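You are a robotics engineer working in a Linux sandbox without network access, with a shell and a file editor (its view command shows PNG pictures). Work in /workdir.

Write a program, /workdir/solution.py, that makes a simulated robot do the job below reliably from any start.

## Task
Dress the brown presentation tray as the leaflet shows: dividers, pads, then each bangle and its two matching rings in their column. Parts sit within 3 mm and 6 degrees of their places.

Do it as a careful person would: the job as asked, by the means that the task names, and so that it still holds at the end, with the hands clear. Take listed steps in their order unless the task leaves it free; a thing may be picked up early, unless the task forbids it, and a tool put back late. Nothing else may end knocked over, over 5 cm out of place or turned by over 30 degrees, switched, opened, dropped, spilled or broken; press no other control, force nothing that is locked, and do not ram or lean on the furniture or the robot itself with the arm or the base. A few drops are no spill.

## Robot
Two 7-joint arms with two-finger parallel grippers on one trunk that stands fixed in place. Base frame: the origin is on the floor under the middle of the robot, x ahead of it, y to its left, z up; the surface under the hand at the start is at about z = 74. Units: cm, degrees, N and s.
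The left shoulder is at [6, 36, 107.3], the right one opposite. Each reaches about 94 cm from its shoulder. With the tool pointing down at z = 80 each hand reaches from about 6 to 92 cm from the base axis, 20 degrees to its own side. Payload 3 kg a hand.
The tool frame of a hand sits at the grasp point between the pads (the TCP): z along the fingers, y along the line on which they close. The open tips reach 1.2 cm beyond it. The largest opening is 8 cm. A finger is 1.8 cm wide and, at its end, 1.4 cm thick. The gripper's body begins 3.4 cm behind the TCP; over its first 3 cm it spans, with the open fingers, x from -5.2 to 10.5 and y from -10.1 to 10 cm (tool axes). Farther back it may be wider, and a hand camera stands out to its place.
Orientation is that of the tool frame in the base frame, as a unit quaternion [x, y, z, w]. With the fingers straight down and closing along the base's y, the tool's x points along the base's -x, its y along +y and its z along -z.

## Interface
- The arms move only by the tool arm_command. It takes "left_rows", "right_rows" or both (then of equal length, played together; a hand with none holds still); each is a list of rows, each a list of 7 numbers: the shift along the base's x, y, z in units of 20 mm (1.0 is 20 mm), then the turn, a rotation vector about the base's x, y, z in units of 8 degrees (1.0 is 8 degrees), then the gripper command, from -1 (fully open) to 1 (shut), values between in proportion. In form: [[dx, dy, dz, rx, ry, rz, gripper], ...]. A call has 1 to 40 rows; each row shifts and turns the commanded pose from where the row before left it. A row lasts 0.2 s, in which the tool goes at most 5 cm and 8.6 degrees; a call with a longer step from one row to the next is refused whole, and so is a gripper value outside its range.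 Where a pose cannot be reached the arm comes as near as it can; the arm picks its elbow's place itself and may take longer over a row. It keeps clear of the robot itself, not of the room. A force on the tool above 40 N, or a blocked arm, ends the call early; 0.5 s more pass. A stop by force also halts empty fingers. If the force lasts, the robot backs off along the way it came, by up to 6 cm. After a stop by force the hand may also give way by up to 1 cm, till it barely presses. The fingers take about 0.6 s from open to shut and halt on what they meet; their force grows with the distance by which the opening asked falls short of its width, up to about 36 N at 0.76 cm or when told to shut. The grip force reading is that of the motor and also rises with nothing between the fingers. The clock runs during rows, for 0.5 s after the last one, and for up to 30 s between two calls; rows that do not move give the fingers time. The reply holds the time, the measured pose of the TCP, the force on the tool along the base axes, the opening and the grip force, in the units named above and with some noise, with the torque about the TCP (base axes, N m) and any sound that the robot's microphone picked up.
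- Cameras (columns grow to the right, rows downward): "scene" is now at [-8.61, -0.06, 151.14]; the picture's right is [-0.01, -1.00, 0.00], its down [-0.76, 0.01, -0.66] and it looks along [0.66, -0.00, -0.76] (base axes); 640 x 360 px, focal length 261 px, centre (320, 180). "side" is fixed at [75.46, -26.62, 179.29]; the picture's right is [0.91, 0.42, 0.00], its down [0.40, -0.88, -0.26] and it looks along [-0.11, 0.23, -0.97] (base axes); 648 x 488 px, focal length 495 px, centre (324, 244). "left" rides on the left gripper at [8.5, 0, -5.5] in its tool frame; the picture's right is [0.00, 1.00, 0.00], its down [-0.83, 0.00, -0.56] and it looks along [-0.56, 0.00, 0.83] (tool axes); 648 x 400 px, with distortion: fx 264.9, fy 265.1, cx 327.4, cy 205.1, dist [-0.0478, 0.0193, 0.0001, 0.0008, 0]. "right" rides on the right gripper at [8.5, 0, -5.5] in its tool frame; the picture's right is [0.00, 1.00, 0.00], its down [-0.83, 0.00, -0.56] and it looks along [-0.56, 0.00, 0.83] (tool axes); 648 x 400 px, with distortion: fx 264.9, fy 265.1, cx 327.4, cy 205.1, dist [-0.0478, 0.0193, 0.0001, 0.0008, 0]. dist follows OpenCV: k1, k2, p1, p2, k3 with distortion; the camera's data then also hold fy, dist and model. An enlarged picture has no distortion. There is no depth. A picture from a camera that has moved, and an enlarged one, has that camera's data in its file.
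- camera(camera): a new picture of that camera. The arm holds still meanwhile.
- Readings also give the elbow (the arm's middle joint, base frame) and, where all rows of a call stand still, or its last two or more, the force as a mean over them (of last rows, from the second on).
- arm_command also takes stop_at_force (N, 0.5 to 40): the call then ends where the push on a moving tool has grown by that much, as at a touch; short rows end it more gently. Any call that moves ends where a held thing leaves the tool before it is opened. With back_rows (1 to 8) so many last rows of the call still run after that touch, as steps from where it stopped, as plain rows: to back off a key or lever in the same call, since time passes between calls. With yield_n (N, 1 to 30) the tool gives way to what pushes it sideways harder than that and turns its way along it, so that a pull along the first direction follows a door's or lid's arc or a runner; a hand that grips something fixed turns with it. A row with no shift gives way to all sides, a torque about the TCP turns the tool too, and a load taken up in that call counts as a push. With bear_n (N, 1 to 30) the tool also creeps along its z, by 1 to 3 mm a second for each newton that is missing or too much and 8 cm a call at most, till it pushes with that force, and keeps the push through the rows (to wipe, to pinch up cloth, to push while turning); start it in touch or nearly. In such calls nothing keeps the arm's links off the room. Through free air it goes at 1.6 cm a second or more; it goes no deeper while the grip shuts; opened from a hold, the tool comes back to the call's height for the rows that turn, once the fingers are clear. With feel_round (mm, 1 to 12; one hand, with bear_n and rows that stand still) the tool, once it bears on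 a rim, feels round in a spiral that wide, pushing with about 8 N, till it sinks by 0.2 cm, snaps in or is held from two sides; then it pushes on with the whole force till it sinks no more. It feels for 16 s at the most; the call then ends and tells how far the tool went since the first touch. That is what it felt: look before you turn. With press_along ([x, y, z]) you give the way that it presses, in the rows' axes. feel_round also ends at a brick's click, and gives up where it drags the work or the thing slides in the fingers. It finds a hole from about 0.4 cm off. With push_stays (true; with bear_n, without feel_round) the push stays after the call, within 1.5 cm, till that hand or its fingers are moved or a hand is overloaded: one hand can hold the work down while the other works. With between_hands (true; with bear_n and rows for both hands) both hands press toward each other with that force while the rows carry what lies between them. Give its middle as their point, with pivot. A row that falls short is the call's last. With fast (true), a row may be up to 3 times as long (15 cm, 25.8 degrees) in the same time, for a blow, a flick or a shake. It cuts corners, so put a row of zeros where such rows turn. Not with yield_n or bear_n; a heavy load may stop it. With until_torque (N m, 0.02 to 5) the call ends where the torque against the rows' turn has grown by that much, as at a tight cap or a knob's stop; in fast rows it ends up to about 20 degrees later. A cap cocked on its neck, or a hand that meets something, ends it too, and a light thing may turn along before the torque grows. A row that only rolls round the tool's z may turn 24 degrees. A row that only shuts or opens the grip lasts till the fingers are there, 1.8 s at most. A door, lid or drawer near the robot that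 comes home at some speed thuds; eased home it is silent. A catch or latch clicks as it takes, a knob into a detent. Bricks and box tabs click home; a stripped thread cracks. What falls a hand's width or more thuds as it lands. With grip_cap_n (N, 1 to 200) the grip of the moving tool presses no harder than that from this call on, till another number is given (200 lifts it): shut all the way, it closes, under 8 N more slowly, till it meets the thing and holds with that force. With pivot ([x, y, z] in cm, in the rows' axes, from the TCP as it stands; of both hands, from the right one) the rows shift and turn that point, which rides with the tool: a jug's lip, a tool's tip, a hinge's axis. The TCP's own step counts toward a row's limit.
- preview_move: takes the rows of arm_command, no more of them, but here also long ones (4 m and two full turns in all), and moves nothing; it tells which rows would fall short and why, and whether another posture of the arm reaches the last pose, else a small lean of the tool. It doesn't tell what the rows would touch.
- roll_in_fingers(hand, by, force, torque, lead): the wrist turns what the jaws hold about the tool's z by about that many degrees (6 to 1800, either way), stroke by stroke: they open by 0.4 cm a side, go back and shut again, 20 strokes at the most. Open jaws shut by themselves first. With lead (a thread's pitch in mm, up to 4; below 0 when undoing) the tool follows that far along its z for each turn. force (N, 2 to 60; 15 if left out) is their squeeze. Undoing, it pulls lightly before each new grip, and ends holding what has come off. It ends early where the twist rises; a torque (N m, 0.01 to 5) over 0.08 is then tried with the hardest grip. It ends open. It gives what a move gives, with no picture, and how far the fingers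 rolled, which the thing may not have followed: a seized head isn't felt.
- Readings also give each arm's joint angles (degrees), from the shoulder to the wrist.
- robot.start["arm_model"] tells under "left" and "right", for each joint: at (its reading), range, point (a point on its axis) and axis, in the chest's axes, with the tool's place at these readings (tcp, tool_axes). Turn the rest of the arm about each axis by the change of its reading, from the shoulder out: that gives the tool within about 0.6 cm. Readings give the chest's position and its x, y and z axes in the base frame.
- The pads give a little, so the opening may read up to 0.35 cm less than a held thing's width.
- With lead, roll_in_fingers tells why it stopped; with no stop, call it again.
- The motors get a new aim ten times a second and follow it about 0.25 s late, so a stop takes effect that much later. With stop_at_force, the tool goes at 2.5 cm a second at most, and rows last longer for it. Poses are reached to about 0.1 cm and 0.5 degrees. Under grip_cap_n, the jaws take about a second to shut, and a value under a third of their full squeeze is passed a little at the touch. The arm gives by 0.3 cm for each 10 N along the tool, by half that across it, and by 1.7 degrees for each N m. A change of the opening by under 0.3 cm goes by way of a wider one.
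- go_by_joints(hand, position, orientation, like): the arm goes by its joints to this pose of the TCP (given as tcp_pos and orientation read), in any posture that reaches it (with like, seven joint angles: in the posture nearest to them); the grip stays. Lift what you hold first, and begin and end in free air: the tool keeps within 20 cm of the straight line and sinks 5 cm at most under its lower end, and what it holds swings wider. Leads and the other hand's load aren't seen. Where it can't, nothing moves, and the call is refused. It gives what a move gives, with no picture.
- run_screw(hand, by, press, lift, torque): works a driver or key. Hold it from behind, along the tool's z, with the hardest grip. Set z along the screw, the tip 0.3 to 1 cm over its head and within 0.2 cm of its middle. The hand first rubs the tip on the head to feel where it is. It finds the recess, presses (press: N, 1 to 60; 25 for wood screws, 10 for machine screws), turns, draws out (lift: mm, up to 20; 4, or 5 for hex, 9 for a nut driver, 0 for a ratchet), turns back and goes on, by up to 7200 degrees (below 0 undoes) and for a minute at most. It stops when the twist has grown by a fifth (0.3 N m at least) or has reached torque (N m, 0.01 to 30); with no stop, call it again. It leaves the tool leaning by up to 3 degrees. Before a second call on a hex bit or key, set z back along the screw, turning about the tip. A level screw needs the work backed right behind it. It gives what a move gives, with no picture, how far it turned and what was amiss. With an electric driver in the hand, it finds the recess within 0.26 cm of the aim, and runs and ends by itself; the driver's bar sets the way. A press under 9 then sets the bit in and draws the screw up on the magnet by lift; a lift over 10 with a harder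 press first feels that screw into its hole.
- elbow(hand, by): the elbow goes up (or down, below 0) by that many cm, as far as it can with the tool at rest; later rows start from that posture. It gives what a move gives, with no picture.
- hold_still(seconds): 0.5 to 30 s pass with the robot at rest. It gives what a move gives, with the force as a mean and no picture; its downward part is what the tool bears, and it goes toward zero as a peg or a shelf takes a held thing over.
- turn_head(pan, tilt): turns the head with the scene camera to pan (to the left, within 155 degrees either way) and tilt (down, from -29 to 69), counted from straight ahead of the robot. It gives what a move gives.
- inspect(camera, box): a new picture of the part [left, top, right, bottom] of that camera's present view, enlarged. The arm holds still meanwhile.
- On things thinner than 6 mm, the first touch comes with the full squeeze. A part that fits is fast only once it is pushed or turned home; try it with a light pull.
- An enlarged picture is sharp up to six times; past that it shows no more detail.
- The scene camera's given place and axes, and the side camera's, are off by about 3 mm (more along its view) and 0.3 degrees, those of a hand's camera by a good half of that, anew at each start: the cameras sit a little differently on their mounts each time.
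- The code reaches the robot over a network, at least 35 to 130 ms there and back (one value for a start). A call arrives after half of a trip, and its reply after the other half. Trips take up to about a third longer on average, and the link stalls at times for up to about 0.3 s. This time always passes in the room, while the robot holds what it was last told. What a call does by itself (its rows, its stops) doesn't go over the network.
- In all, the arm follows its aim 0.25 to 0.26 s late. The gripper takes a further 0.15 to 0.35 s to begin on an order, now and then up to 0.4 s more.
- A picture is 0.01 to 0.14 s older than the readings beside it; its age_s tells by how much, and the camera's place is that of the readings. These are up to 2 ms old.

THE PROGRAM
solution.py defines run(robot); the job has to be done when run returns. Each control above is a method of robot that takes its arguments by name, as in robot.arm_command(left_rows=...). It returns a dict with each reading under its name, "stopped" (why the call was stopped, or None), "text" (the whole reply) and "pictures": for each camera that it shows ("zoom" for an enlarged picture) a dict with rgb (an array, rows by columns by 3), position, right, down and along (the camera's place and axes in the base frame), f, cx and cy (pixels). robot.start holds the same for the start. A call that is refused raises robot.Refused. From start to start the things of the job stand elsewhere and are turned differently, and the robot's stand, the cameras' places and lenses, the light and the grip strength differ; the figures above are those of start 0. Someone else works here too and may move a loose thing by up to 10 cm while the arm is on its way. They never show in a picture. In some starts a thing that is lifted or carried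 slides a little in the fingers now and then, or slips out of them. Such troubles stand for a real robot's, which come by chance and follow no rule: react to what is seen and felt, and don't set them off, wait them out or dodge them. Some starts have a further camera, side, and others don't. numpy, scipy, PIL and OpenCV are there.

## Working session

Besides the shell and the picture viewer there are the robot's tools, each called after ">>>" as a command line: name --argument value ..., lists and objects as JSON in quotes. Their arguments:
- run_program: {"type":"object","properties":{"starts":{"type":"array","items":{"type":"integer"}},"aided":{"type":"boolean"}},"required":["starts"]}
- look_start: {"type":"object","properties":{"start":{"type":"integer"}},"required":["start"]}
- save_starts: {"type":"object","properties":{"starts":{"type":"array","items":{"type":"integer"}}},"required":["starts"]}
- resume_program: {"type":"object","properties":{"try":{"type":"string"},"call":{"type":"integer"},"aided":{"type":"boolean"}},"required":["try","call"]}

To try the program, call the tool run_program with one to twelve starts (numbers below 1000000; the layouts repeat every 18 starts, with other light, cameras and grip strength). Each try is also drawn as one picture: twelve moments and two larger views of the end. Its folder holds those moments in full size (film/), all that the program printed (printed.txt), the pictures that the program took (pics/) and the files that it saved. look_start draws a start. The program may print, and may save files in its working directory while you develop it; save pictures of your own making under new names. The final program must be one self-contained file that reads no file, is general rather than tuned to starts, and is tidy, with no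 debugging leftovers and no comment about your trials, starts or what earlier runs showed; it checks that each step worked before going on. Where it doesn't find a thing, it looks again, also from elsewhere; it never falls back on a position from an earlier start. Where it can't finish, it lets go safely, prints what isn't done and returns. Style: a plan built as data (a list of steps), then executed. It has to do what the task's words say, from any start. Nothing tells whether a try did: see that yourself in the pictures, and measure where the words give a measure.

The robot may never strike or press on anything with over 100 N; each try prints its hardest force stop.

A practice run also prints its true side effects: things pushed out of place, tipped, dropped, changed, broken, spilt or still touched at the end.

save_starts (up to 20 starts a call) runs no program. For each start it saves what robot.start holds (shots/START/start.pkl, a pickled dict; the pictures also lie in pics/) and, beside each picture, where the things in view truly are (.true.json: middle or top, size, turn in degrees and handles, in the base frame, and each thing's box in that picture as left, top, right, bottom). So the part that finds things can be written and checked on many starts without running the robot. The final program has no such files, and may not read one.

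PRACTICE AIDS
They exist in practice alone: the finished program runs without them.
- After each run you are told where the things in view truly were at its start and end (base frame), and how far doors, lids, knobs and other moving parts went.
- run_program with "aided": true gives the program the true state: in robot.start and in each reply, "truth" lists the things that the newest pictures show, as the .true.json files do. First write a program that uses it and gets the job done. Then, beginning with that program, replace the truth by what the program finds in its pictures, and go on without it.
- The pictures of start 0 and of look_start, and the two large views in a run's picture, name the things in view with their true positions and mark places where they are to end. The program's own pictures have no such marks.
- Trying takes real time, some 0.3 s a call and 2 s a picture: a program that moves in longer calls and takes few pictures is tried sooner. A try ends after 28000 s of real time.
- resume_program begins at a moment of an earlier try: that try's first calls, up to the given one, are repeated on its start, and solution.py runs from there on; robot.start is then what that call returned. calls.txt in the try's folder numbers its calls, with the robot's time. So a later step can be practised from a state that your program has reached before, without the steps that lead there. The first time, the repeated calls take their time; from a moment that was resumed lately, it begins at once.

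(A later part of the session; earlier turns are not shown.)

View /workdir/dev/m1.png

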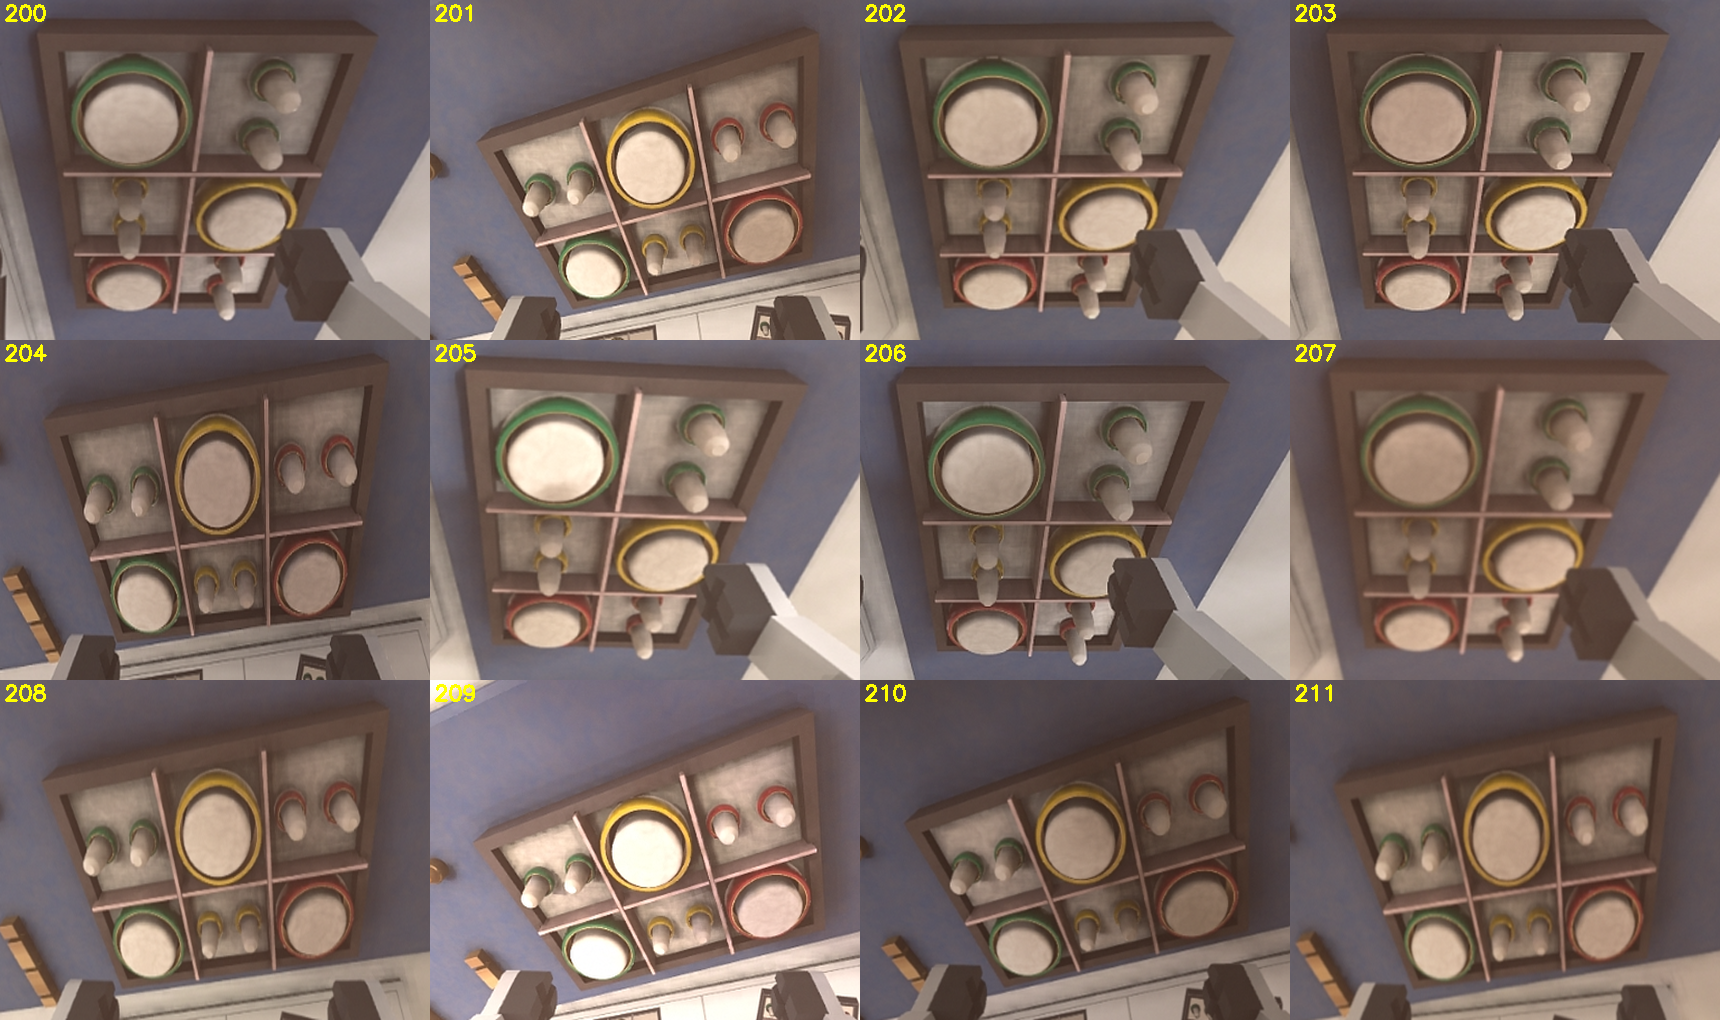

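```bash
cd /workdir && md5sum solution.py dev/solution_v1.py && wc -l solution.py && head -c 1500 dev/e029.txt && echo && cat dev/check.py | head -80
```

```text
29dad5fc4b0efa39ce4d7d8ef07453b7  solution.py
29dad5fc4b0efa39ce4d7d8ef07453b7  dev/solution_v1.py
1939 solution.py
200:62.6 5.1 76.7 -90;62.7 8.8 76.7 180;62.6 1.3 76.7 180;66.3 -2.4 77.1 179;66.5 12.5 77.3;58.8 -2.5 77.5 90;66.3 3.3 76.9;66.4 6.9 76.9;58.9 5.1 77.1 90;66.3 -2.4 77.3;66.4 5.1 77.5 -91;58.8 10.7 76.9;58.9 14.3 76.9;66.5 12.6 77.1 180;58.8 5.1 77.3;58.9 12.6 77.5 -90
201:67.9 -0.1 76.7 -90;67.8 3.7 76.7 -180;67.9 -3.9 76.7 -180;71.7 -7.6 77.1 -180;71.6 7.5 77.3;64.2 -7.6 77.5 90;71.7 -1.9 76.9;71.6 1.6 76.9;71.6 7.5 77.1 -90;71.6 -7.6 77.3;64.1 7.5 77.5 -90;64.1 5.8 76.9;64.0 9.3 76.9;64.1 -0.1 77.1 -90;64.1 -0.1 77.3;71.7 -0.1 77.5 -90
202:72.6 -5.4 76.7 -89;72.6 -1.6 76.7 -179;72.7 -9.2 76.7 -179;68.9 -5.5 77.1 -179;76.2 2.1 77.3;68.9 -13.0 77.5 -89;76.3 -7.2 76.9;76.3 -3.6 76.9;76.3 2.1 77.1 -89;76.4 -12.8 77.3;76.3 -5.4 77.5 -89;68.7 0.2 76.9;68.7 3.9 76.9;76.5 -12.8 77.1 -89;68.8 -5.4 77.3;68.7 2.1 77.5 91
203:62.7 5.3 76.7 -90;62.6 9.0 76.7 180;62.6 1.5 76.7 180;58.9 5.3 77.1 90;66.3 12.8 77.3;58.9 12.8 77.5 -90;66.4 3.5 76.9;66.3 7.1 76.9;66.4 12.8 77.1 90;66.3 -2.2 77.3;66.4 5.3 77.5 -90;58.9 10.9 76.9;58.9 14.6 76.9;66.4 -2.3 77.1 -90;58.8 5.3 77.3;58.8 -2.3 77.5 90
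204:63.5 4.7 76.7 -93;63.7 8.5 76.7 177;63.3 0.9 76.7 177;59.7 5.0 77.1 -93;67.6 12.0 77.3;59.4 -2.6 77.5 87;67.2 2.6 76.9;67.4 6.2 76.9;67.6 12.0 77.1 -93;66.8 -2.9 77.3;67.3 4.4 77.5 -93;60.1 10.6 76.9;60.2 14.2 76.9;66.8 -3.0 77.1 87;59.7 5.0 77.3;60.1 12.4 77.5 -93
205:62.8 -4.1 76.7 87;63.0 -0.4 76.7 177;62.6 -7.9 76.7 177;66.2 -11.8 77.1 -93;66.8 3.2 77.3;59.4 3.5 77.5 -93;66.4 -6.1 76.9;66.6 -2.5
"""End positions (x y z [turn]) in the reply's order, against the leaflet layout fitted to them as a rigid body."""
import numpy as np,sys
from scipy.optimize import least_squares
N='L S S BP rB RP yR yR BP gB RP rR rR BP yB RP'.split()
G={'L':[(0,0,76.7)],'S':[(0,3.75,76.7),(0,-3.75,76.7)],'BP':[(3.75,7.5,77.1),(-3.75,0,77.1),(3.75,-7.5,77.1)],
   'RP':[(-3.75,7.5,77.5),(3.75,0,77.5),(-3.75,-7.5,77.5)],'rB':[(3.75,7.5,77.3)],'yB':[(-3.75,0,77.3)],'gB':[(3.75,-7.5,77.3)],
   'yR':[(3.75,1.8,76.9),(3.75,-1.8,76.9)],'rR':[(-3.75,9.3,76.9),(-3.75,5.7,76.9)]}
PER={'L':(180,90),'S':(180,0),'BP':(90,0),'RP':(180,90)}
def R(a): c,s=np.cos(np.radians(a)),np.sin(np.radians(a)); return np.array([[c,-s,0],[s,c,0],[0,0,1]])
for line in open(sys.argv[1]):
    name,rest=line.split(':'); P=[np.array(p.split(),float) for p in rest.split(';')]; assert len(P)==16,name
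    def errs(v):
        out=[]
        for n,p in zip(N,P):
            e=[p[:3]-(R(v[2])@g+[v[0],v[1],0]) for g in np.array(G[n])]; k=int(np.argmin(np.linalg.norm(e,axis=1))); out.append((n,k,e[k]))
        return out
    fixed=[i for i,n in enumerate(N) if n in PER]
    v=least_squares(lambda v:np.concatenate([errs(v)[i][2][:2]*(3 if i<3 else 1) for i in fixed]),[*P[0][:2],(P[0][3]+180)%180-90]).x
    E=errs(v); d=[np.linalg.norm(e) for *_,e in E]; k=int(np.argmax(d))
    ang=max(abs((P[i][3]-v[2]-PER[N[i]][1]+PER[N[i]][0]/2)%PER[N[i]][0]-PER[N[i]][0]/2) for i in fixed)
    print(name,f'tray {v[0]:.2f} {v[1]:.2f} {v[2]:.1f} | all places filled {len({e[:2] for e in E})==16} | worst {10*d[k]:.1f} mm ({N[k]}) | worst turn {ang:.1f}')
```

>>> run_program --starts '[212,213,214,215,216,217,230,231,232,233,234,235]'

```text
start 212: the program ran to its end; ended at 711 s after 422 calls; force stops 0; side effects: none; picture: runs/030_start212/film.png
truly, at the start (base frame, cm): long divider middle [81.9, -32.5, 76.5], turned -90.0 degrees; short divider middle [75.5, -32.5, 76.5], turned -90.0 degrees; short divider middle [78.7, -32.5, 76.5], turned -90.0 degrees; bangle pad middle [61.0, 23.1, 76.6], turned -90.0 degrees; red resin bangle middle [79.3, 14.5, 75.8], turned -90.0 degrees; ring pad middle [53.2, 33.6, 76.6], turned 106.0 degrees; yellow resin ring middle [65.5, -28.5, 76.4], turned -90.0 degrees; yellow resin ring middle [60.5, -23.5, 76.4], turned -90.0 degrees; bangle pad middle [70.0, 13.7, 76.6], turned -90.0 degrees; green resin bangle middle [88.1, 34.6, 74.8], turned -133.0 degrees; ring pad middle [70.0, 23.1, 77.0], turned -90.0 degrees; red resin ring middle [60.5, -33.5, 76.4], turned -90.0 degrees; red resin ring middle [65.5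, -23.5, 76.4], turned -90.0 degrees; bangle pad middle [64.4, 34.2, 76.6], turned -19.0 degrees; yellow resin bangle middle [80.5, 25.2, 75.8], turned 87.0 degrees; ring pad middle [52.4, -8.4, 76.5], turned 56.0 degrees
truly, at the end (base frame, cm): long divider middle [72.7, -5.0, 76.7], turned -90.0 degrees; short divider middle [72.7, -1.3, 76.7], turned -180.0 degrees; short divider middle [72.7, -8.8, 76.7], turned -180.0 degrees; bangle pad middle [68.9, -5.0, 77.1], turned -90.0 degrees; red resin bangle middle [76.3, 2.5, 77.3], turned -89.0 degrees; ring pad middle [69.0, -12.5, 77.5], turned 90.0 degrees; yellow resin ring middle [76.4, -6.8, 76.9], turned -90.0 degrees; yellow resin ring middle [76.4, -3.2, 76.9], turned -90.0 degrees; bangle pad middle [76.4, 2.5, 77.1], turned -90.0 degrees; green resin bangle middle [76.5, -12.5, 77.3], turned 168.0 degrees; ring pad middle [76.5, -5.0, 77.5], turned -90.0 degrees; red resin ring middle [68.9, 0.6, 76.9], turned -90.0 degrees; red resin ring middle [68.8, 4.2, 76.9], turned -90.0 degrees; bangle pad middle [76.5, -12.5, 77.1], turned 0.0 degrees; yellow resin bangle middle [68.9, -5.0, 77.3], turned 88.0 degrees; ring pad middle [68.8, 2.4, 77.5], turned 90.0 degrees
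The tray is dressed.

start 213: the program ran to its end; ended at 687 s after 402 calls; force stops 0; side effects: none; picture: runs/030_start213/film.png
truly, at the start (base frame, cm): long divider middle [76.9, -22.5, 76.5], turned -90.0 degrees; short divider middle [70.5, -22.5, 76.5], turned -90.0 degrees; short divider middle [73.7, -22.5, 76.5], turned -90.0 degrees; bangle pad middle [63.4, 37.6, 76.6], turned -78.0 degrees; red resin bangle middle [84.9, 34.3, 74.8], turned -180.0 degrees; ring pad middle [50.1, 43.0, 76.8], turned 117.0 degrees; yellow resin ring middle [60.5, -18.5, 76.4], turned -90.0 degrees; yellow resin ring middle [55.5, -13.5, 76.4], turned -90.0 degrees; bangle pad middle [65.0, 23.7, 76.6], turned -90.0 degrees; green resin bangle middle [76.8, 44.7, 75.8], turned -2.0 degrees; ring pad middle [48.3, 12.6, 76.6], turned -19.0 degrees; red resin ring middle [55.5, -23.5, 76.4], turned -90.0 degrees; red resin ring middle [60.5, -13.5, 76.4], turned -90.0 degrees; bangle pad middle [65.5, 46.8, 76.6], turned -90.0 degrees; yellow resin bangle middle [75.3, 27.5, 75.8], turned -150.0 degrees; ring pad middle [56.0, 23.7, 77.0], turned -90.0 degrees
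truly, at the end (base frame, cm): long divider middle [67.8, 4.6, 76.7], turned -91.0 degrees; short divider middle [67.9, 8.3, 76.7], turned 179.0 degrees; short divider middle [67.7, 0.9, 76.7], turned 179.0 degrees; bangle pad middle [64.1, 4.7, 77.1], turned -91.0 degrees; red resin bangle middle [71.5, 12.1, 77.3], turned 179.0 degrees; ring pad middle [63.8, -2.9, 77.5], turned 89.0 degrees; yellow resin ring middle [71.5, 2.6, 76.9], turned -92.0 degrees; yellow resin ring middle [71.5, 6.3, 76.9], turned -91.0 degrees; bangle pad middle [71.7, 12.0, 77.1], turned -91.0 degrees; green resin bangle middle [71.3, -2.9, 77.3], turned -3.0 degrees; ring pad middle [71.5, 4.5, 77.5], turned -91.0 degrees; red resin ring middle [64.3, 10.4, 76.9], turned -91.0 degrees; red resin ring middle [64.2, 14.1, 76.9], turned -111.0 degrees; bangle pad middle [71.3, -3.0, 77.1], turned -92.0 degrees; yellow resin bangle middle [63.9, 4.7, 77.3], turned -151.0 degrees; ring pad middle [64.2, 12.2, 77.5], turned -91.0 degrees
red bangle: the fingers met something on the way
The tray is dressed.

start 214: the program ran to its end; ended at 738 s after 443 calls; force stops 0; side effects: none; picture: runs/030_start214/film.png
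truly, at the start (base frame, cm): long divider middle [71.9, -22.5, 76.5], turned -90.0 degrees; short divider middle [65.5, -22.5, 76.5], turned -90.0 degrees; short divider middle [68.7, -22.5, 76.5], turned -90.0 degrees; bangle pad middle [45.9, 6.4, 76.5], turned 133.0 degrees; red resin bangle middle [43.1, 17.9, 74.8], turned 22.0 degrees; ring pad middle [51.6, 36.4, 77.0], turned -2.0 degrees; yellow resin ring middle [55.5, -18.5, 76.4], turned -90.0 degrees; yellow resin ring middle [50.5, -13.5, 76.4], turned -90.0 degrees; bangle pad middle [56.7, 24.4, 76.6], turned -86.0 degrees; green resin bangle middle [70.7, 45.6, 75.8], turned -111.0 degrees; ring pad middle [60.0, 33.1, 77.0], turned -90.0 degrees; red resin ring middle [50.5, -23.5, 76.4], turned -90.0 degrees; red resin ring middle [55.5, -13.5, 76.4], turned -90.0 degrees; bangle pad middle [60.0, 42.5, 76.6], turned -90.0 degrees; yellow resin bangle middle [71.5, 33.9, 75.8], turned 33.0 degrees; ring pad middle [40.6, 36.1, 76.0], turned -38.0 degrees
truly, at the end (base frame, cm): long divider middle [62.6, 5.0, 76.7], turned -90.0 degrees; short divider middle [62.6, 8.8, 76.7], turned 180.0 degrees; short divider middle [62.6, 1.3, 76.7], turned 180.0 degrees; bangle pad middle [58.8, 5.1, 77.1], turned 90.0 degrees; red resin bangle middle [66.4, 12.5, 77.3], turned -23.0 degrees; ring pad middle [66.4, 5.1, 77.5], turned -90.0 degrees; yellow resin ring middle [66.3, 3.2, 76.9], turned -60.0 degrees; yellow resin ring middle [66.3, 6.9, 76.9], turned -90.0 degrees; bangle pad middle [66.4, 12.5, 77.1], turned -90.0 degrees; green resin bangle middle [66.4, -2.5, 77.3], turned -112.0 degrees; ring pad middle [58.9, 12.5, 77.5], turned -90.0 degrees; red resin ring middle [58.9, 10.7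, 76.9], turned -90.0 degrees; red resin ring middle [59.0, 14.3, 76.9], turned -89.0 degrees; bangle pad middle [66.3, -2.5, 77.1], turned -90.0 degrees; yellow resin bangle middle [58.7, 5.0, 77.3], turned 33.0 degrees; ring pad middle [58.9, -2.5, 77.5], turned -90.0 degrees
green bangle: it has left its place
The tray is dressed.

start 215: the program ran to its end; ended at 702 s after 404 calls; force stops 0; side effects: none; picture: runs/030_start215/film.png
truly, at the start (base frame, cm): long divider middle [81.9, -22.5, 76.5], turned -90.0 degrees; short divider middle [75.5, -22.5, 76.5], turned -90.0 degrees; short divider middle [78.7, -22.5, 76.5], turned -90.0 degrees; bangle pad middle [57.0, 27.6, 76.6], turned 5.0 degrees; red resin bangle middle [80.6, 23.6, 75.8], turned -50.0 degrees; ring pad middle [58.0, 44.7, 77.0], turned 42.0 degrees; yellow resin ring middle [65.5, -18.5, 76.4], turned -90.0 degrees; yellow resin ring middle [60.5, -13.5, 76.4], turned -90.0 degrees; bangle pad middle [68.5, 29.8, 76.6], turned -69.0 degrees; green resin bangle middle [85.7, 42.8, 75.5], turned -110.0 degrees; ring pad middle [53.9, 13.7, 76.7], turned -38.0 degrees; red resin ring middle [60.5, -23.5, 76.4], turned -90.0 degrees; red resin ring middle [65.5, -13.5, 76.4], turned -90.0 degrees; bangle pad middle [69.2, 45.0, 76.6], turned -104.0 degrees; yellow resin bangle middle [79.3, 33.5, 75.8], turned -90.0 degrees; ring pad middle [57.9, -5.2, 77.0], turned -136.0 degrees
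truly, at the end (base frame, cm): long divider middle [72.8, 5.2, 76.7], turned -90.0 degrees; short divider middle [72.8, 8.9, 76.7], turned 180.0 degrees; short divider middle [72.8, 1.4, 76.7], turned 180.0 degrees; bangle pad middle [69.1, 5.2, 77.1], turned 0.0 degrees; red resin bangle middle [76.4, 12.8, 77.3], turned -50.0 degrees; ring pad middle [69.1, -2.3, 77.5], turned 90.0 degrees; yellow resin ring middle [76.5, 3.4, 76.9], turned -120.0 degrees; yellow resin ring middle [76.5, 6.9, 76.9], turned -89.0 degrees; bangle pad middle [76.5, 12.7, 77.1], turned -90.0 degrees; green resin bangle middle [76.4, -2.2, 77.3], turned -140.0 degrees; ring pad middle [69.1, 12.6, 77.5], turned -90.0 degrees; red resin ring middle [69.1, 10.8, 76.9], turned -88.0 degrees; red resin ring middle [69.1, 14.4, 76.9], turned -91.0 degrees; bangle pad middle [76.5, -2.3, 77.1], turned 180.0 degrees; yellow resin bangle middle [69.0, 5.3, 77.3], turned -90.0 degrees; ring pad middle [76.6, 5.1, 77.5], turned -90.0 degrees
The tray is dressed.

start 216: the program ran to its end; ended at 670 s after 393 calls; force stops 0; side effects: none; picture: runs/030_start216/film.png
truly, at the start (base frame, cm): long divider middle [76.9, -27.5, 76.5], turned -90.0 degrees; short divider middle [70.5, -27.5, 76.5], turned -90.0 degrees; short divider middle [73.7, -27.5, 76.5], turned -90.0 degrees; bangle pad middle [46.3, 19.7, 75.6], turned -151.0 degrees; red resin bangle middle [51.2, 6.0, 75.7], turned 93.0 degrees; ring pad middle [54.1, 39.3, 77.0], turned -95.0 degrees; yellow resin ring middle [60.5, -23.5, 76.4], turned -90.0 degrees; yellow resin ring middle [55.5, -18.5, 76.4], turned -90.0 degrees; bangle pad middle [65.0, 18.7, 76.6], turned -90.0 degrees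; green resin bangle middle [84.0, 27.2, 74.8], turned -154.0 degrees; ring pad middle [74.3, 38.7, 77.0], turned 79.0 degrees; red resin ring middle [55.5, -28.5, 76.4], turned -90.0 degrees; red resin ring middle [60.5, -18.5, 76.4], turned -90.0 degrees; bangle pad middle [65.0, 37.5, 76.6], turned -90.0 degrees; yellow resin bangle middle [74.0, 17.9, 75.8], turned 69.0 degrees; ring pad middle [56.0, 18.7, 77.0], turned -90.0 degrees
truly, at the end (base frame, cm): long divider middle [67.9, -0.1, 76.7], turned -91.0 degrees; short divider middle [67.9, 3.7, 76.7], turned 179.0 degrees; short divider middle [67.8, -3.8, 76.7], turned 179.0 degrees; bangle pad middle [64.1, 0.1, 77.1], turned 179.0 degrees; red resin bangle middle [71.7, 7.4, 77.3], turned 62.0 degrees; ring pad middle [64.0, -7.5, 77.5], turned -91.0 degrees; yellow resin ring middle [71.6, -1.9, 76.9], turned -91.0 degrees; yellow resin ring middle [71.6, 1.6, 76.9], turned -69.0 degrees; bangle pad middle [71.7, 7.4, 77.1], turned -91.0 degrees; green resin bangle middle [71.4, -7.5, 77.3], turned -170.0 degrees; ring pad middle [71.7, -0.1, 77.5], turned 89.0 degrees; red resin ring middle [64.3, 5.8, 76.9], turned -91.0 degrees; red resin ring middle [64.3, 9.3, 76.9], turned -92.0 degrees; bangle pad middle [71.5, -7.6, 77.1], turned -91.0 degrees; yellow resin bangle middle [64.1, 0.0, 77.3], turned 68.0 degrees; ring pad middle [64.3, 7.5, 77.5], turned -91.0 degrees
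The tray is dressed.

start 217: the program ran to its end; ended at 747 s after 412 calls; force stops 0; side effects: none; picture: runs/030_start217/film.png
truly, at the start (base frame, cm): long divider middle [86.9, -22.5, 76.5], turned -90.0 degrees; short divider middle [80.5, -22.5, 76.5], turned -90.0 degrees; short divider middle [83.7, -22.5, 76.5], turned -90.0 degrees; bangle pad middle [55.9, 21.4, 75.6], turned -121.0 degrees; red resin bangle middle [86.4, 26.3, 75.8], turned -57.0 degrees; ring pad middle [55.8, 35.3, 76.0], turned 104.0 degrees; yellow resin ring middle [70.5, -18.5, 76.4], turned -90.0 degrees; yellow resin ring middle [65.5, -13.5, 76.4], turned -90.0 degrees; bangle pad middle [62.9, 8.3, 76.6], turned 45.0 degrees; green resin bangle middle [84.3, 42.5, 75.8], turned -90.0 degrees; ring pad middle [75.0, 33.1, 77.0], turned -90.0 degrees; red resin ring middle [65.5, -23.5, 76.4], turned -90.0 degrees; red resin ring middle [70.5, -13.5, 76.4], turned -90.0 degrees; bangle pad middle [75.0, 42.5, 76.6], turned -90.0 degrees; yellow resin bangle middle [92.6, 39.5, 75.3], turned 91.0 degrees; ring pad middle [66.0, 23.7, 77.0], turned -90.0 degrees
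truly, at the end (base frame, cm): long divider middle [77.3, 5.2, 76.7], turned -91.0 degrees; short divider middle [77.3, 8.9, 76.7], turned 179.0 degrees; short divider middle [77.2, 1.4, 76.7], turned 179.0 degrees; bangle pad middle [73.5, 5.2, 77.1], turned -91.0 degrees; red resin bangle middle [81.0, 12.6, 77.3], turned -73.0 degrees; ring pad middle [73.4, -2.3, 77.5], turned 89.0 degrees; yellow resin ring middle [81.0, 3.3, 76.9], turned -121.0 degrees; yellow resin ring middle [81.0, 6.9, 76.9], turned -91.0 degrees; bangle pad middle [81.2, 12.6, 77.1], turned -1.0 degrees; green resin bangle middle [80.8, -2.4, 77.3], turned -166.0 degrees; ring pad middle [81.0, 5.1, 77.5], turned -91.0 degrees; red resin ring middle [73.6, 10.9, 76.9], turned -121.0 degrees; red resin ring middle [73.6, 14.5, 76.9], turned -136.0 degrees; bangle pad middle [80.9, -2.4, 77.1], turned -91.0 degrees; yellow resin bangle middle [73.5, 5.2, 77.3], turned 120.0 degrees; ring pad middle [73.6, 12.7, 77.5], turned -91.0 degrees
The tray is dressed.

start 230: the program ran to its end; ended at 738 s after 441 calls; force stops 0; side effects: none; picture: runs/030_start230/film.png
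truly, at the start (base frame, cm): long divider middle [81.9, -32.5, 76.5], turned -90.0 degrees; short divider middle [75.5, -32.5, 76.5], turned -90.0 degrees; short divider middle [78.7, -32.5, 76.5], turned -90.0 degrees; bangle pad middle [61.0, 23.1, 76.6], turned -90.0 degrees; red resin bangle middle [79.3, 14.5, 75.8], turned -90.0 degrees; ring pad middle [53.3, 33.6, 76.6], turned 106.0 degrees; yellow resin ring middle [65.5, -28.5, 76.4], turned -90.0 degrees; yellow resin ring middle [60.5, -23.5, 76.4], turned -90.0 degrees; bangle pad middle [70.0, 13.7, 76.6], turned -90.0 degrees; green resin bangle middle [88.1, 34.6, 74.8], turned -133.0 degrees; ring pad middle [70.0, 23.1, 77.0], turned -90.0 degrees; red resin ring middle [60.5, -33.5, 76.4], turned -90.0 degrees; red resin ring middle [65.5, -23.5, 76.4], turned -90.0 degrees; bangle pad middle [64.4, 34.2, 76.6], turned -19.0 degrees; yellow resin bangle middle [80.5, 25.2, 75.8], turned 87.0 degrees; ring pad middle [52.4, -8.4, 76.5], turned 56.0 degrees
truly, at the end (base frame, cm): long divider middle [73.1, -4.7, 76.7], turned -90.0 degrees; short divider middle [73.2, -0.9, 76.7], turned 180.0 degrees; short divider middle [73.1, -8.4, 76.7], turned 180.0 degrees; bangle pad middle [69.4, -4.6, 77.1], turned -90.0 degrees; red resin bangle middle [77.0, 2.9, 77.3], turned -90.0 degrees; ring pad middle [69.3, -12.2, 77.5], turned 90.0 degrees; yellow resin ring middle [76.7, -6.5, 76.9], turned -90.0 degrees; yellow resin ring middle [76.9, -2.9, 76.9], turned -90.0 degrees; bangle pad middle [77.0, 2.9, 77.1], turned -90.0 degrees; green resin bangle middle [76.7, -12.2, 77.3], turned -163.0 degrees; ring pad middle [76.8, -4.7, 77.5], turned -90.0 degrees; red resin ring middle [69.3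, 1.0, 76.9], turned -90.0 degrees; red resin ring middle [69.3, 4.6, 76.9], turned -89.0 degrees; bangle pad middle [76.9, -12.1, 77.1], turned 0.0 degrees; yellow resin bangle middle [69.4, -4.7, 77.3], turned 87.0 degrees; ring pad middle [69.4, 2.9, 77.5], turned 90.0 degrees
green bangle: the fingers met something on the way
The tray is dressed.

start 231: the program ran to its end; ended at 842 s after 477 calls; force stops 0; side effects: none; picture: runs/030_start231/film.png
truly, at the start (base frame, cm): long divider middle [76.9, -22.5, 76.5], turned -90.0 degrees; short divider middle [70.5, -22.5, 76.5], turned -90.0 degrees; short divider middle [73.7, -22.5, 76.5], turned -90.0 degrees; bangle pad middle [63.4, 37.6, 76.6], turned -78.0 degrees; red resin bangle middle [84.9, 34.3, 74.8], turned -180.0 degrees; ring pad middle [50.1, 43.0, 76.8], turned 117.0 degrees; yellow resin ring middle [60.5, -18.5, 76.4], turned -90.0 degrees; yellow resin ring middle [55.5, -13.5, 76.4], turned -90.0 degrees; bangle pad middle [65.0, 23.7, 76.6], turned -90.0 degrees; green resin bangle middle [76.8, 44.7, 75.8], turned -2.0 degrees; ring pad middle [48.3, 12.6, 76.6], turned -19.0 degrees; red resin ring middle [55.5, -23.5, 76.4], turned -90.0 degrees; red resin ring middle [60.5, -13.5, 76.4], turned -90.0 degrees; bangle pad middle [65.5, 46.8, 76.6], turned -90.0 degrees; yellow resin bangle middle [75.3, 27.5, 75.8], turned -150.0 degrees; ring pad middle [56.0, 23.7, 77.0], turned -90.0 degrees
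truly, at the end (base frame, cm): long divider middle [67.9, 5.1, 76.7], turned -90.0 degrees; short divider middle [67.9, 8.9, 76.7], turned -180.0 degrees; short divider middle [67.9, 1.4, 76.7], turned -180.0 degrees; bangle pad middle [64.2, 5.1, 77.1], turned -90.0 degrees; red resin bangle middle [71.6, 12.6, 77.3], turned -179.0 degrees; ring pad middle [64.2, -2.5, 77.5], turned 90.0 degrees; yellow resin ring middle [71.8, 3.4, 76.9], turned -89.0 degrees; yellow resin ring middle [71.7, 7.0, 76.9], turned -89.0 degrees; bangle pad middle [71.6, 12.7, 77.1], turned -89.0 degrees; green resin bangle middle [71.6, -2.3, 77.3], turned -2.0 degrees; ring pad middle [71.7, 5.2, 77.5], turned -90.0 degrees; red resin ring middle [64.3, 10.8, 76.9], turned -59.0 degrees; red resin ring middle [64.2, 14.4, 76.9], turned -89.0 degrees; bangle pad middle [71.7, -2.4, 77.1], turned -90.0 degrees; yellow resin bangle middle [64.1, 5.2, 77.3], turned -160.0 degrees; ring pad middle [64.2, 12.6, 77.5], turned -90.0 degrees
left short divider: stopped in row 13 (right hand): the held thing left the tool
middle bangle pad: stopped in row 11 (left hand): the held thing left the tool
yellow bangle: stopped in row 13 (left hand): the held thing left the tool
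The tray is dressed.

start 232: the program ran to its end; ended at 696 s after 399 calls; force stops 0; side effects: none; picture: runs/030_start232/film.png
truly, at the start (base frame, cm): long divider middle [71.9, -22.5, 76.5], turned -90.0 degrees; short divider middle [65.5, -22.5, 76.5], turned -90.0 degrees; short divider middle [68.7, -22.5, 76.5], turned -90.0 degrees; bangle pad middle [45.9, 6.4, 76.5], turned 133.0 degrees; red resin bangle middle [43.1, 17.9, 74.8], turned 22.0 degrees; ring pad middle [51.6, 36.4, 77.0], turned -2.0 degrees; yellow resin ring middle [55.5, -18.5, 76.4], turned -90.0 degrees; yellow resin ring middle [50.5, -13.5, 76.4], turned -90.0 degrees; bangle pad middle [56.7, 24.4, 76.6], turned -86.0 degrees; green resin bangle middle [70.7, 45.6, 75.8], turned -111.0 degrees; ring pad middle [60.0, 33.1, 77.0], turned -90.0 degrees; red resin ring middle [50.5, -23.5, 76.4], turned -90.0 degrees; red resin ring middle [55.5, -13.5, 76.4], turned -90.0 degrees; bangle pad middle [60.0, 42.5, 76.6], turned -90.0 degrees; yellow resin bangle middle [71.5, 33.9, 75.8], turned 33.0 degrees; ring pad middle [40.6, 36.1, 76.0], turned -38.0 degrees
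truly, at the end (base frame, cm): long divider middle [62.7, 5.3, 76.7], turned -90.0 degrees; short divider middle [62.7, 9.1, 76.7], turned 180.0 degrees; short divider middle [62.7, 1.5, 76.7], turned 180.0 degrees; bangle pad middle [58.9, 5.3, 77.1], turned 90.0 degrees; red resin bangle middle [66.4, 12.8, 77.3], turned -24.0 degrees; ring pad middle [66.4, 5.2, 77.5], turned -90.0 degrees; yellow resin ring middle [66.5, 3.4, 76.9], turned -90.0 degrees; yellow resin ring middle [66.5, 7.1, 76.9], turned -89.0 degrees; bangle pad middle [66.4, 12.8, 77.1], turned -90.0 degrees; green resin bangle middle [66.3, -2.1, 77.3], turned -111.0 degrees; ring pad middle [59.0, 12.8, 77.5], turned -90.0 degrees; red resin ring middle [58.9, 11.0, 76.9], turned -90.0 degrees; red resin ring middle [59.1, 14.6, 76.9], turned -91.0 degrees; bangle pad middle [66.5, -2.3, 77.1], turned -90.0 degrees; yellow resin bangle middle [58.9, 5.3, 77.3], turned 32.0 degrees; ring pad middle [58.9, -2.2, 77.5], turned -91.0 degrees
The tray is dressed.

start 233: the program ran to its end; ended at 688 s after 408 calls; force stops 0; side effects: none; picture: runs/030_start233/film.png
truly, at the start (base frame, cm): long divider middle [81.9, -22.5, 76.5], turned -90.0 degrees; short divider middle [75.5, -22.5, 76.5], turned -90.0 degrees; short divider middle [78.7, -22.5, 76.5], turned -90.0 degrees; bangle pad middle [57.0, 27.6, 76.6], turned 5.0 degrees; red resin bangle middle [80.6, 23.6, 75.8], turned -50.0 degrees; ring pad middle [58.0, 44.7, 77.0], turned 42.0 degrees; yellow resin ring middle [65.5, -18.5, 76.4], turned -90.0 degrees; yellow resin ring middle [60.5, -13.5, 76.4], turned -90.0 degrees; bangle pad middle [68.5, 29.8, 76.6], turned -69.0 degrees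; green resin bangle middle [85.7, 42.8, 75.5], turned -110.0 degrees; ring pad middle [53.9, 13.7, 76.7], turned -38.0 degrees; red resin ring middle [60.5, -23.5, 76.4], turned -90.0 degrees; red resin ring middle [65.5, -13.5, 76.4], turned -90.0 degrees; bangle pad middle [69.2, 45.0, 76.6], turned -104.0 degrees; yellow resin bangle middle [79.3, 33.5, 75.8], turned -90.0 degrees; ring pad middle [57.9, -5.2, 77.0], turned -136.0 degrees
truly, at the end (base frame, cm): long divider middle [72.7, 5.7, 76.7], turned -91.0 degrees; short divider middle [72.7, 9.5, 76.7], turned 180.0 degrees; short divider middle [72.6, 2.0, 76.7], turned 179.0 degrees; bangle pad middle [68.9, 5.8, 77.1], turned -1.0 degrees; red resin bangle middle [76.4, 13.2, 77.3], turned -50.0 degrees; ring pad middle [68.8, -1.8, 77.5], turned 89.0 degrees; yellow resin ring middle [76.4, 3.8, 76.9], turned -121.0 degrees; yellow resin ring middle [76.3, 7.5, 76.9], turned -91.0 degrees; bangle pad middle [76.5, 13.2, 77.1], turned -91.0 degrees; green resin bangle middle [76.2, -1.7, 77.3], turned -140.0 degrees; ring pad middle [68.9, 13.2, 77.5], turned -90.0 degrees; red resin ring middle [68.9, 11.3, 76.9], turned -91.0 degrees; red resin ring middle [69.0, 15.0, 76.9], turned -90.0 degrees; bangle pad middle [76.3, -1.8, 77.1], turned 179.0 degrees; yellow resin bangle middle [68.8, 5.8, 77.3], turned -90.0 degrees; ring pad middle [76.4, 5.7, 77.5], turned -90.0 degrees
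The tray is dressed.

start 234: the program ran to its end; ended at 650 s after 408 calls; force stops 0; side effects: none; picture: runs/030_start234/film.png
truly, at the start (base frame, cm): long divider middle [76.9, -27.5, 76.5], turned -90.0 degrees; short divider middle [70.5, -27.5, 76.5], turned -90.0 degrees; short divider middle [73.7, -27.5, 76.5], turned -90.0 degrees; bangle pad middle [46.3, 19.7, 75.6], turned -151.0 degrees; red resin bangle middle [51.2, 6.0, 75.7], turned 93.0 degrees; ring pad middle [54.1, 39.3, 77.0], turned -95.0 degrees; yellow resin ring middle [60.5, -23.5, 76.4], turned -90.0 degrees; yellow resin ring middle [55.5, -18.5, 76.4], turned -90.0 degrees; bangle pad middle [65.0, 18.7, 76.6], turned -90.0 degrees; green resin bangle middle [84.0, 27.2, 74.8], turned -154.0 degrees; ring pad middle [74.3, 38.7, 77.0], turned 79.0 degrees; red resin ring middle [55.5, -28.5, 76.4], turned -90.0 degrees; red resin ring middle [60.5, -18.5, 76.4], turned -90.0 degrees; bangle pad middle [65.0, 37.5, 76.6], turned -90.0 degrees; yellow resin bangle middle [74.0, 17.9, 75.8], turned 69.0 degrees; ring pad middle [56.0, 18.7, 77.0], turned -90.0 degrees
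truly, at the end (base frame, cm): long divider middle [68.2, -0.2, 76.7], turned -90.0 degrees; short divider middle [68.2, 3.6, 76.7], turned 180.0 degrees; short divider middle [68.1, -3.9, 76.7], turned 180.0 degrees; bangle pad middle [64.4, -0.2, 77.1], turned 180.0 degrees; red resin bangle middle [71.9, 7.3, 77.3], turned 138.0 degrees; ring pad middle [64.5, -7.8, 77.5], turned -90.0 degrees; yellow resin ring middle [71.9, -2.1, 76.9], turned -90.0 degrees; yellow resin ring middle [72.0, 1.4, 76.9], turned -70.0 degrees; bangle pad middle [71.9, 7.2, 77.1], turned -90.0 degrees; green resin bangle middle [71.8, -7.8, 77.3], turned -61.0 degrees; ring pad middle [72.0, -0.3, 77.5], turned 90.0 degrees; red resin ring middle [64.5, 5.4, 76.9], turned -91.0 degrees; red resin ring middle [64.5, 9.1, 76.9], turned -120.0 degrees; bangle pad middle [71.8, -7.7, 77.1], turned -90.0 degrees; yellow resin bangle middle [64.5, -0.2, 77.3], turned 69.0 degrees; ring pad middle [64.5, 7.3, 77.5], turned -90.0 degrees
green bangle: the fingers closed to 0.0 cm
The tray is dressed.

start 235: the program ran to its end; ended at 730 s after 418 calls; force stops 0; side effects: none; picture: runs/030_start235/film.png
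truly, at the start (base frame, cm): long divider middle [86.9, -22.5, 76.5], turned -90.0 degrees; short divider middle [80.5, -22.5, 76.5], turned -90.0 degrees; short divider middle [83.7, -22.5, 76.5], turned -90.0 degrees; bangle pad middle [55.9, 21.4, 75.6], turned -121.0 degrees; red resin bangle middle [86.4, 26.3, 75.8], turned -57.0 degrees; ring pad middle [55.8, 35.3, 76.0], turned 104.0 degrees; yellow resin ring middle [70.5, -18.5, 76.4], turned -90.0 degrees; yellow resin ring middle [65.5, -13.5, 76.4], turned -90.0 degrees; bangle pad middle [62.9, 8.3, 76.6], turned 45.0 degrees; green resin bangle middle [84.3, 42.5, 75.8], turned -90.0 degrees; ring pad middle [75.0, 33.1, 77.0], turned -90.0 degrees; red resin ring middle [65.5, -23.5, 76.4], turned -90.0 degrees; red resin ring middle [70.5, -13.5, 76.4], turned -90.0 degrees; bangle pad middle [75.0, 42.5, 76.6], turned -90.0 degrees; yellow resin bangle middle [92.6, 39.5, 75.3], turned 91.0 degrees; ring pad middle [66.0, 23.7, 77.0], turned -90.0 degrees
truly, at the end (base frame, cm): long divider middle [77.8, 4.8, 76.7], turned -90.0 degrees; short divider middle [77.8, 8.6, 76.7], turned 180.0 degrees; short divider middle [77.7, 1.1, 76.7], turned 180.0 degrees; bangle pad middle [74.1, 4.8, 77.1], turned -91.0 degrees; red resin bangle middle [81.5, 12.3, 77.3], turned -57.0 degrees; ring pad middle [73.9, -2.7, 77.5], turned 90.0 degrees; yellow resin ring middle [81.5, 3.1, 76.9], turned -120.0 degrees; yellow resin ring middle [81.7, 6.5, 76.9], turned -91.0 degrees; bangle pad middle [81.6, 12.3, 77.1], turned 0.0 degrees; green resin bangle middle [81.3, -2.6, 77.3], turned -165.0 degrees; ring pad middle [81.6, 4.8, 77.5], turned -90.0 degrees; red resin ring middle [74.1, 10.6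, 76.9], turned -136.0 degrees; red resin ring middle [74.2, 14.2, 76.9], turned -121.0 degrees; bangle pad middle [81.5, -2.7, 77.1], turned -90.0 degrees; yellow resin bangle middle [74.0, 4.8, 77.3], turned 120.0 degrees; ring pad middle [74.2, 12.4, 77.5], turned -90.0 degrees
The tray is dressed.
```

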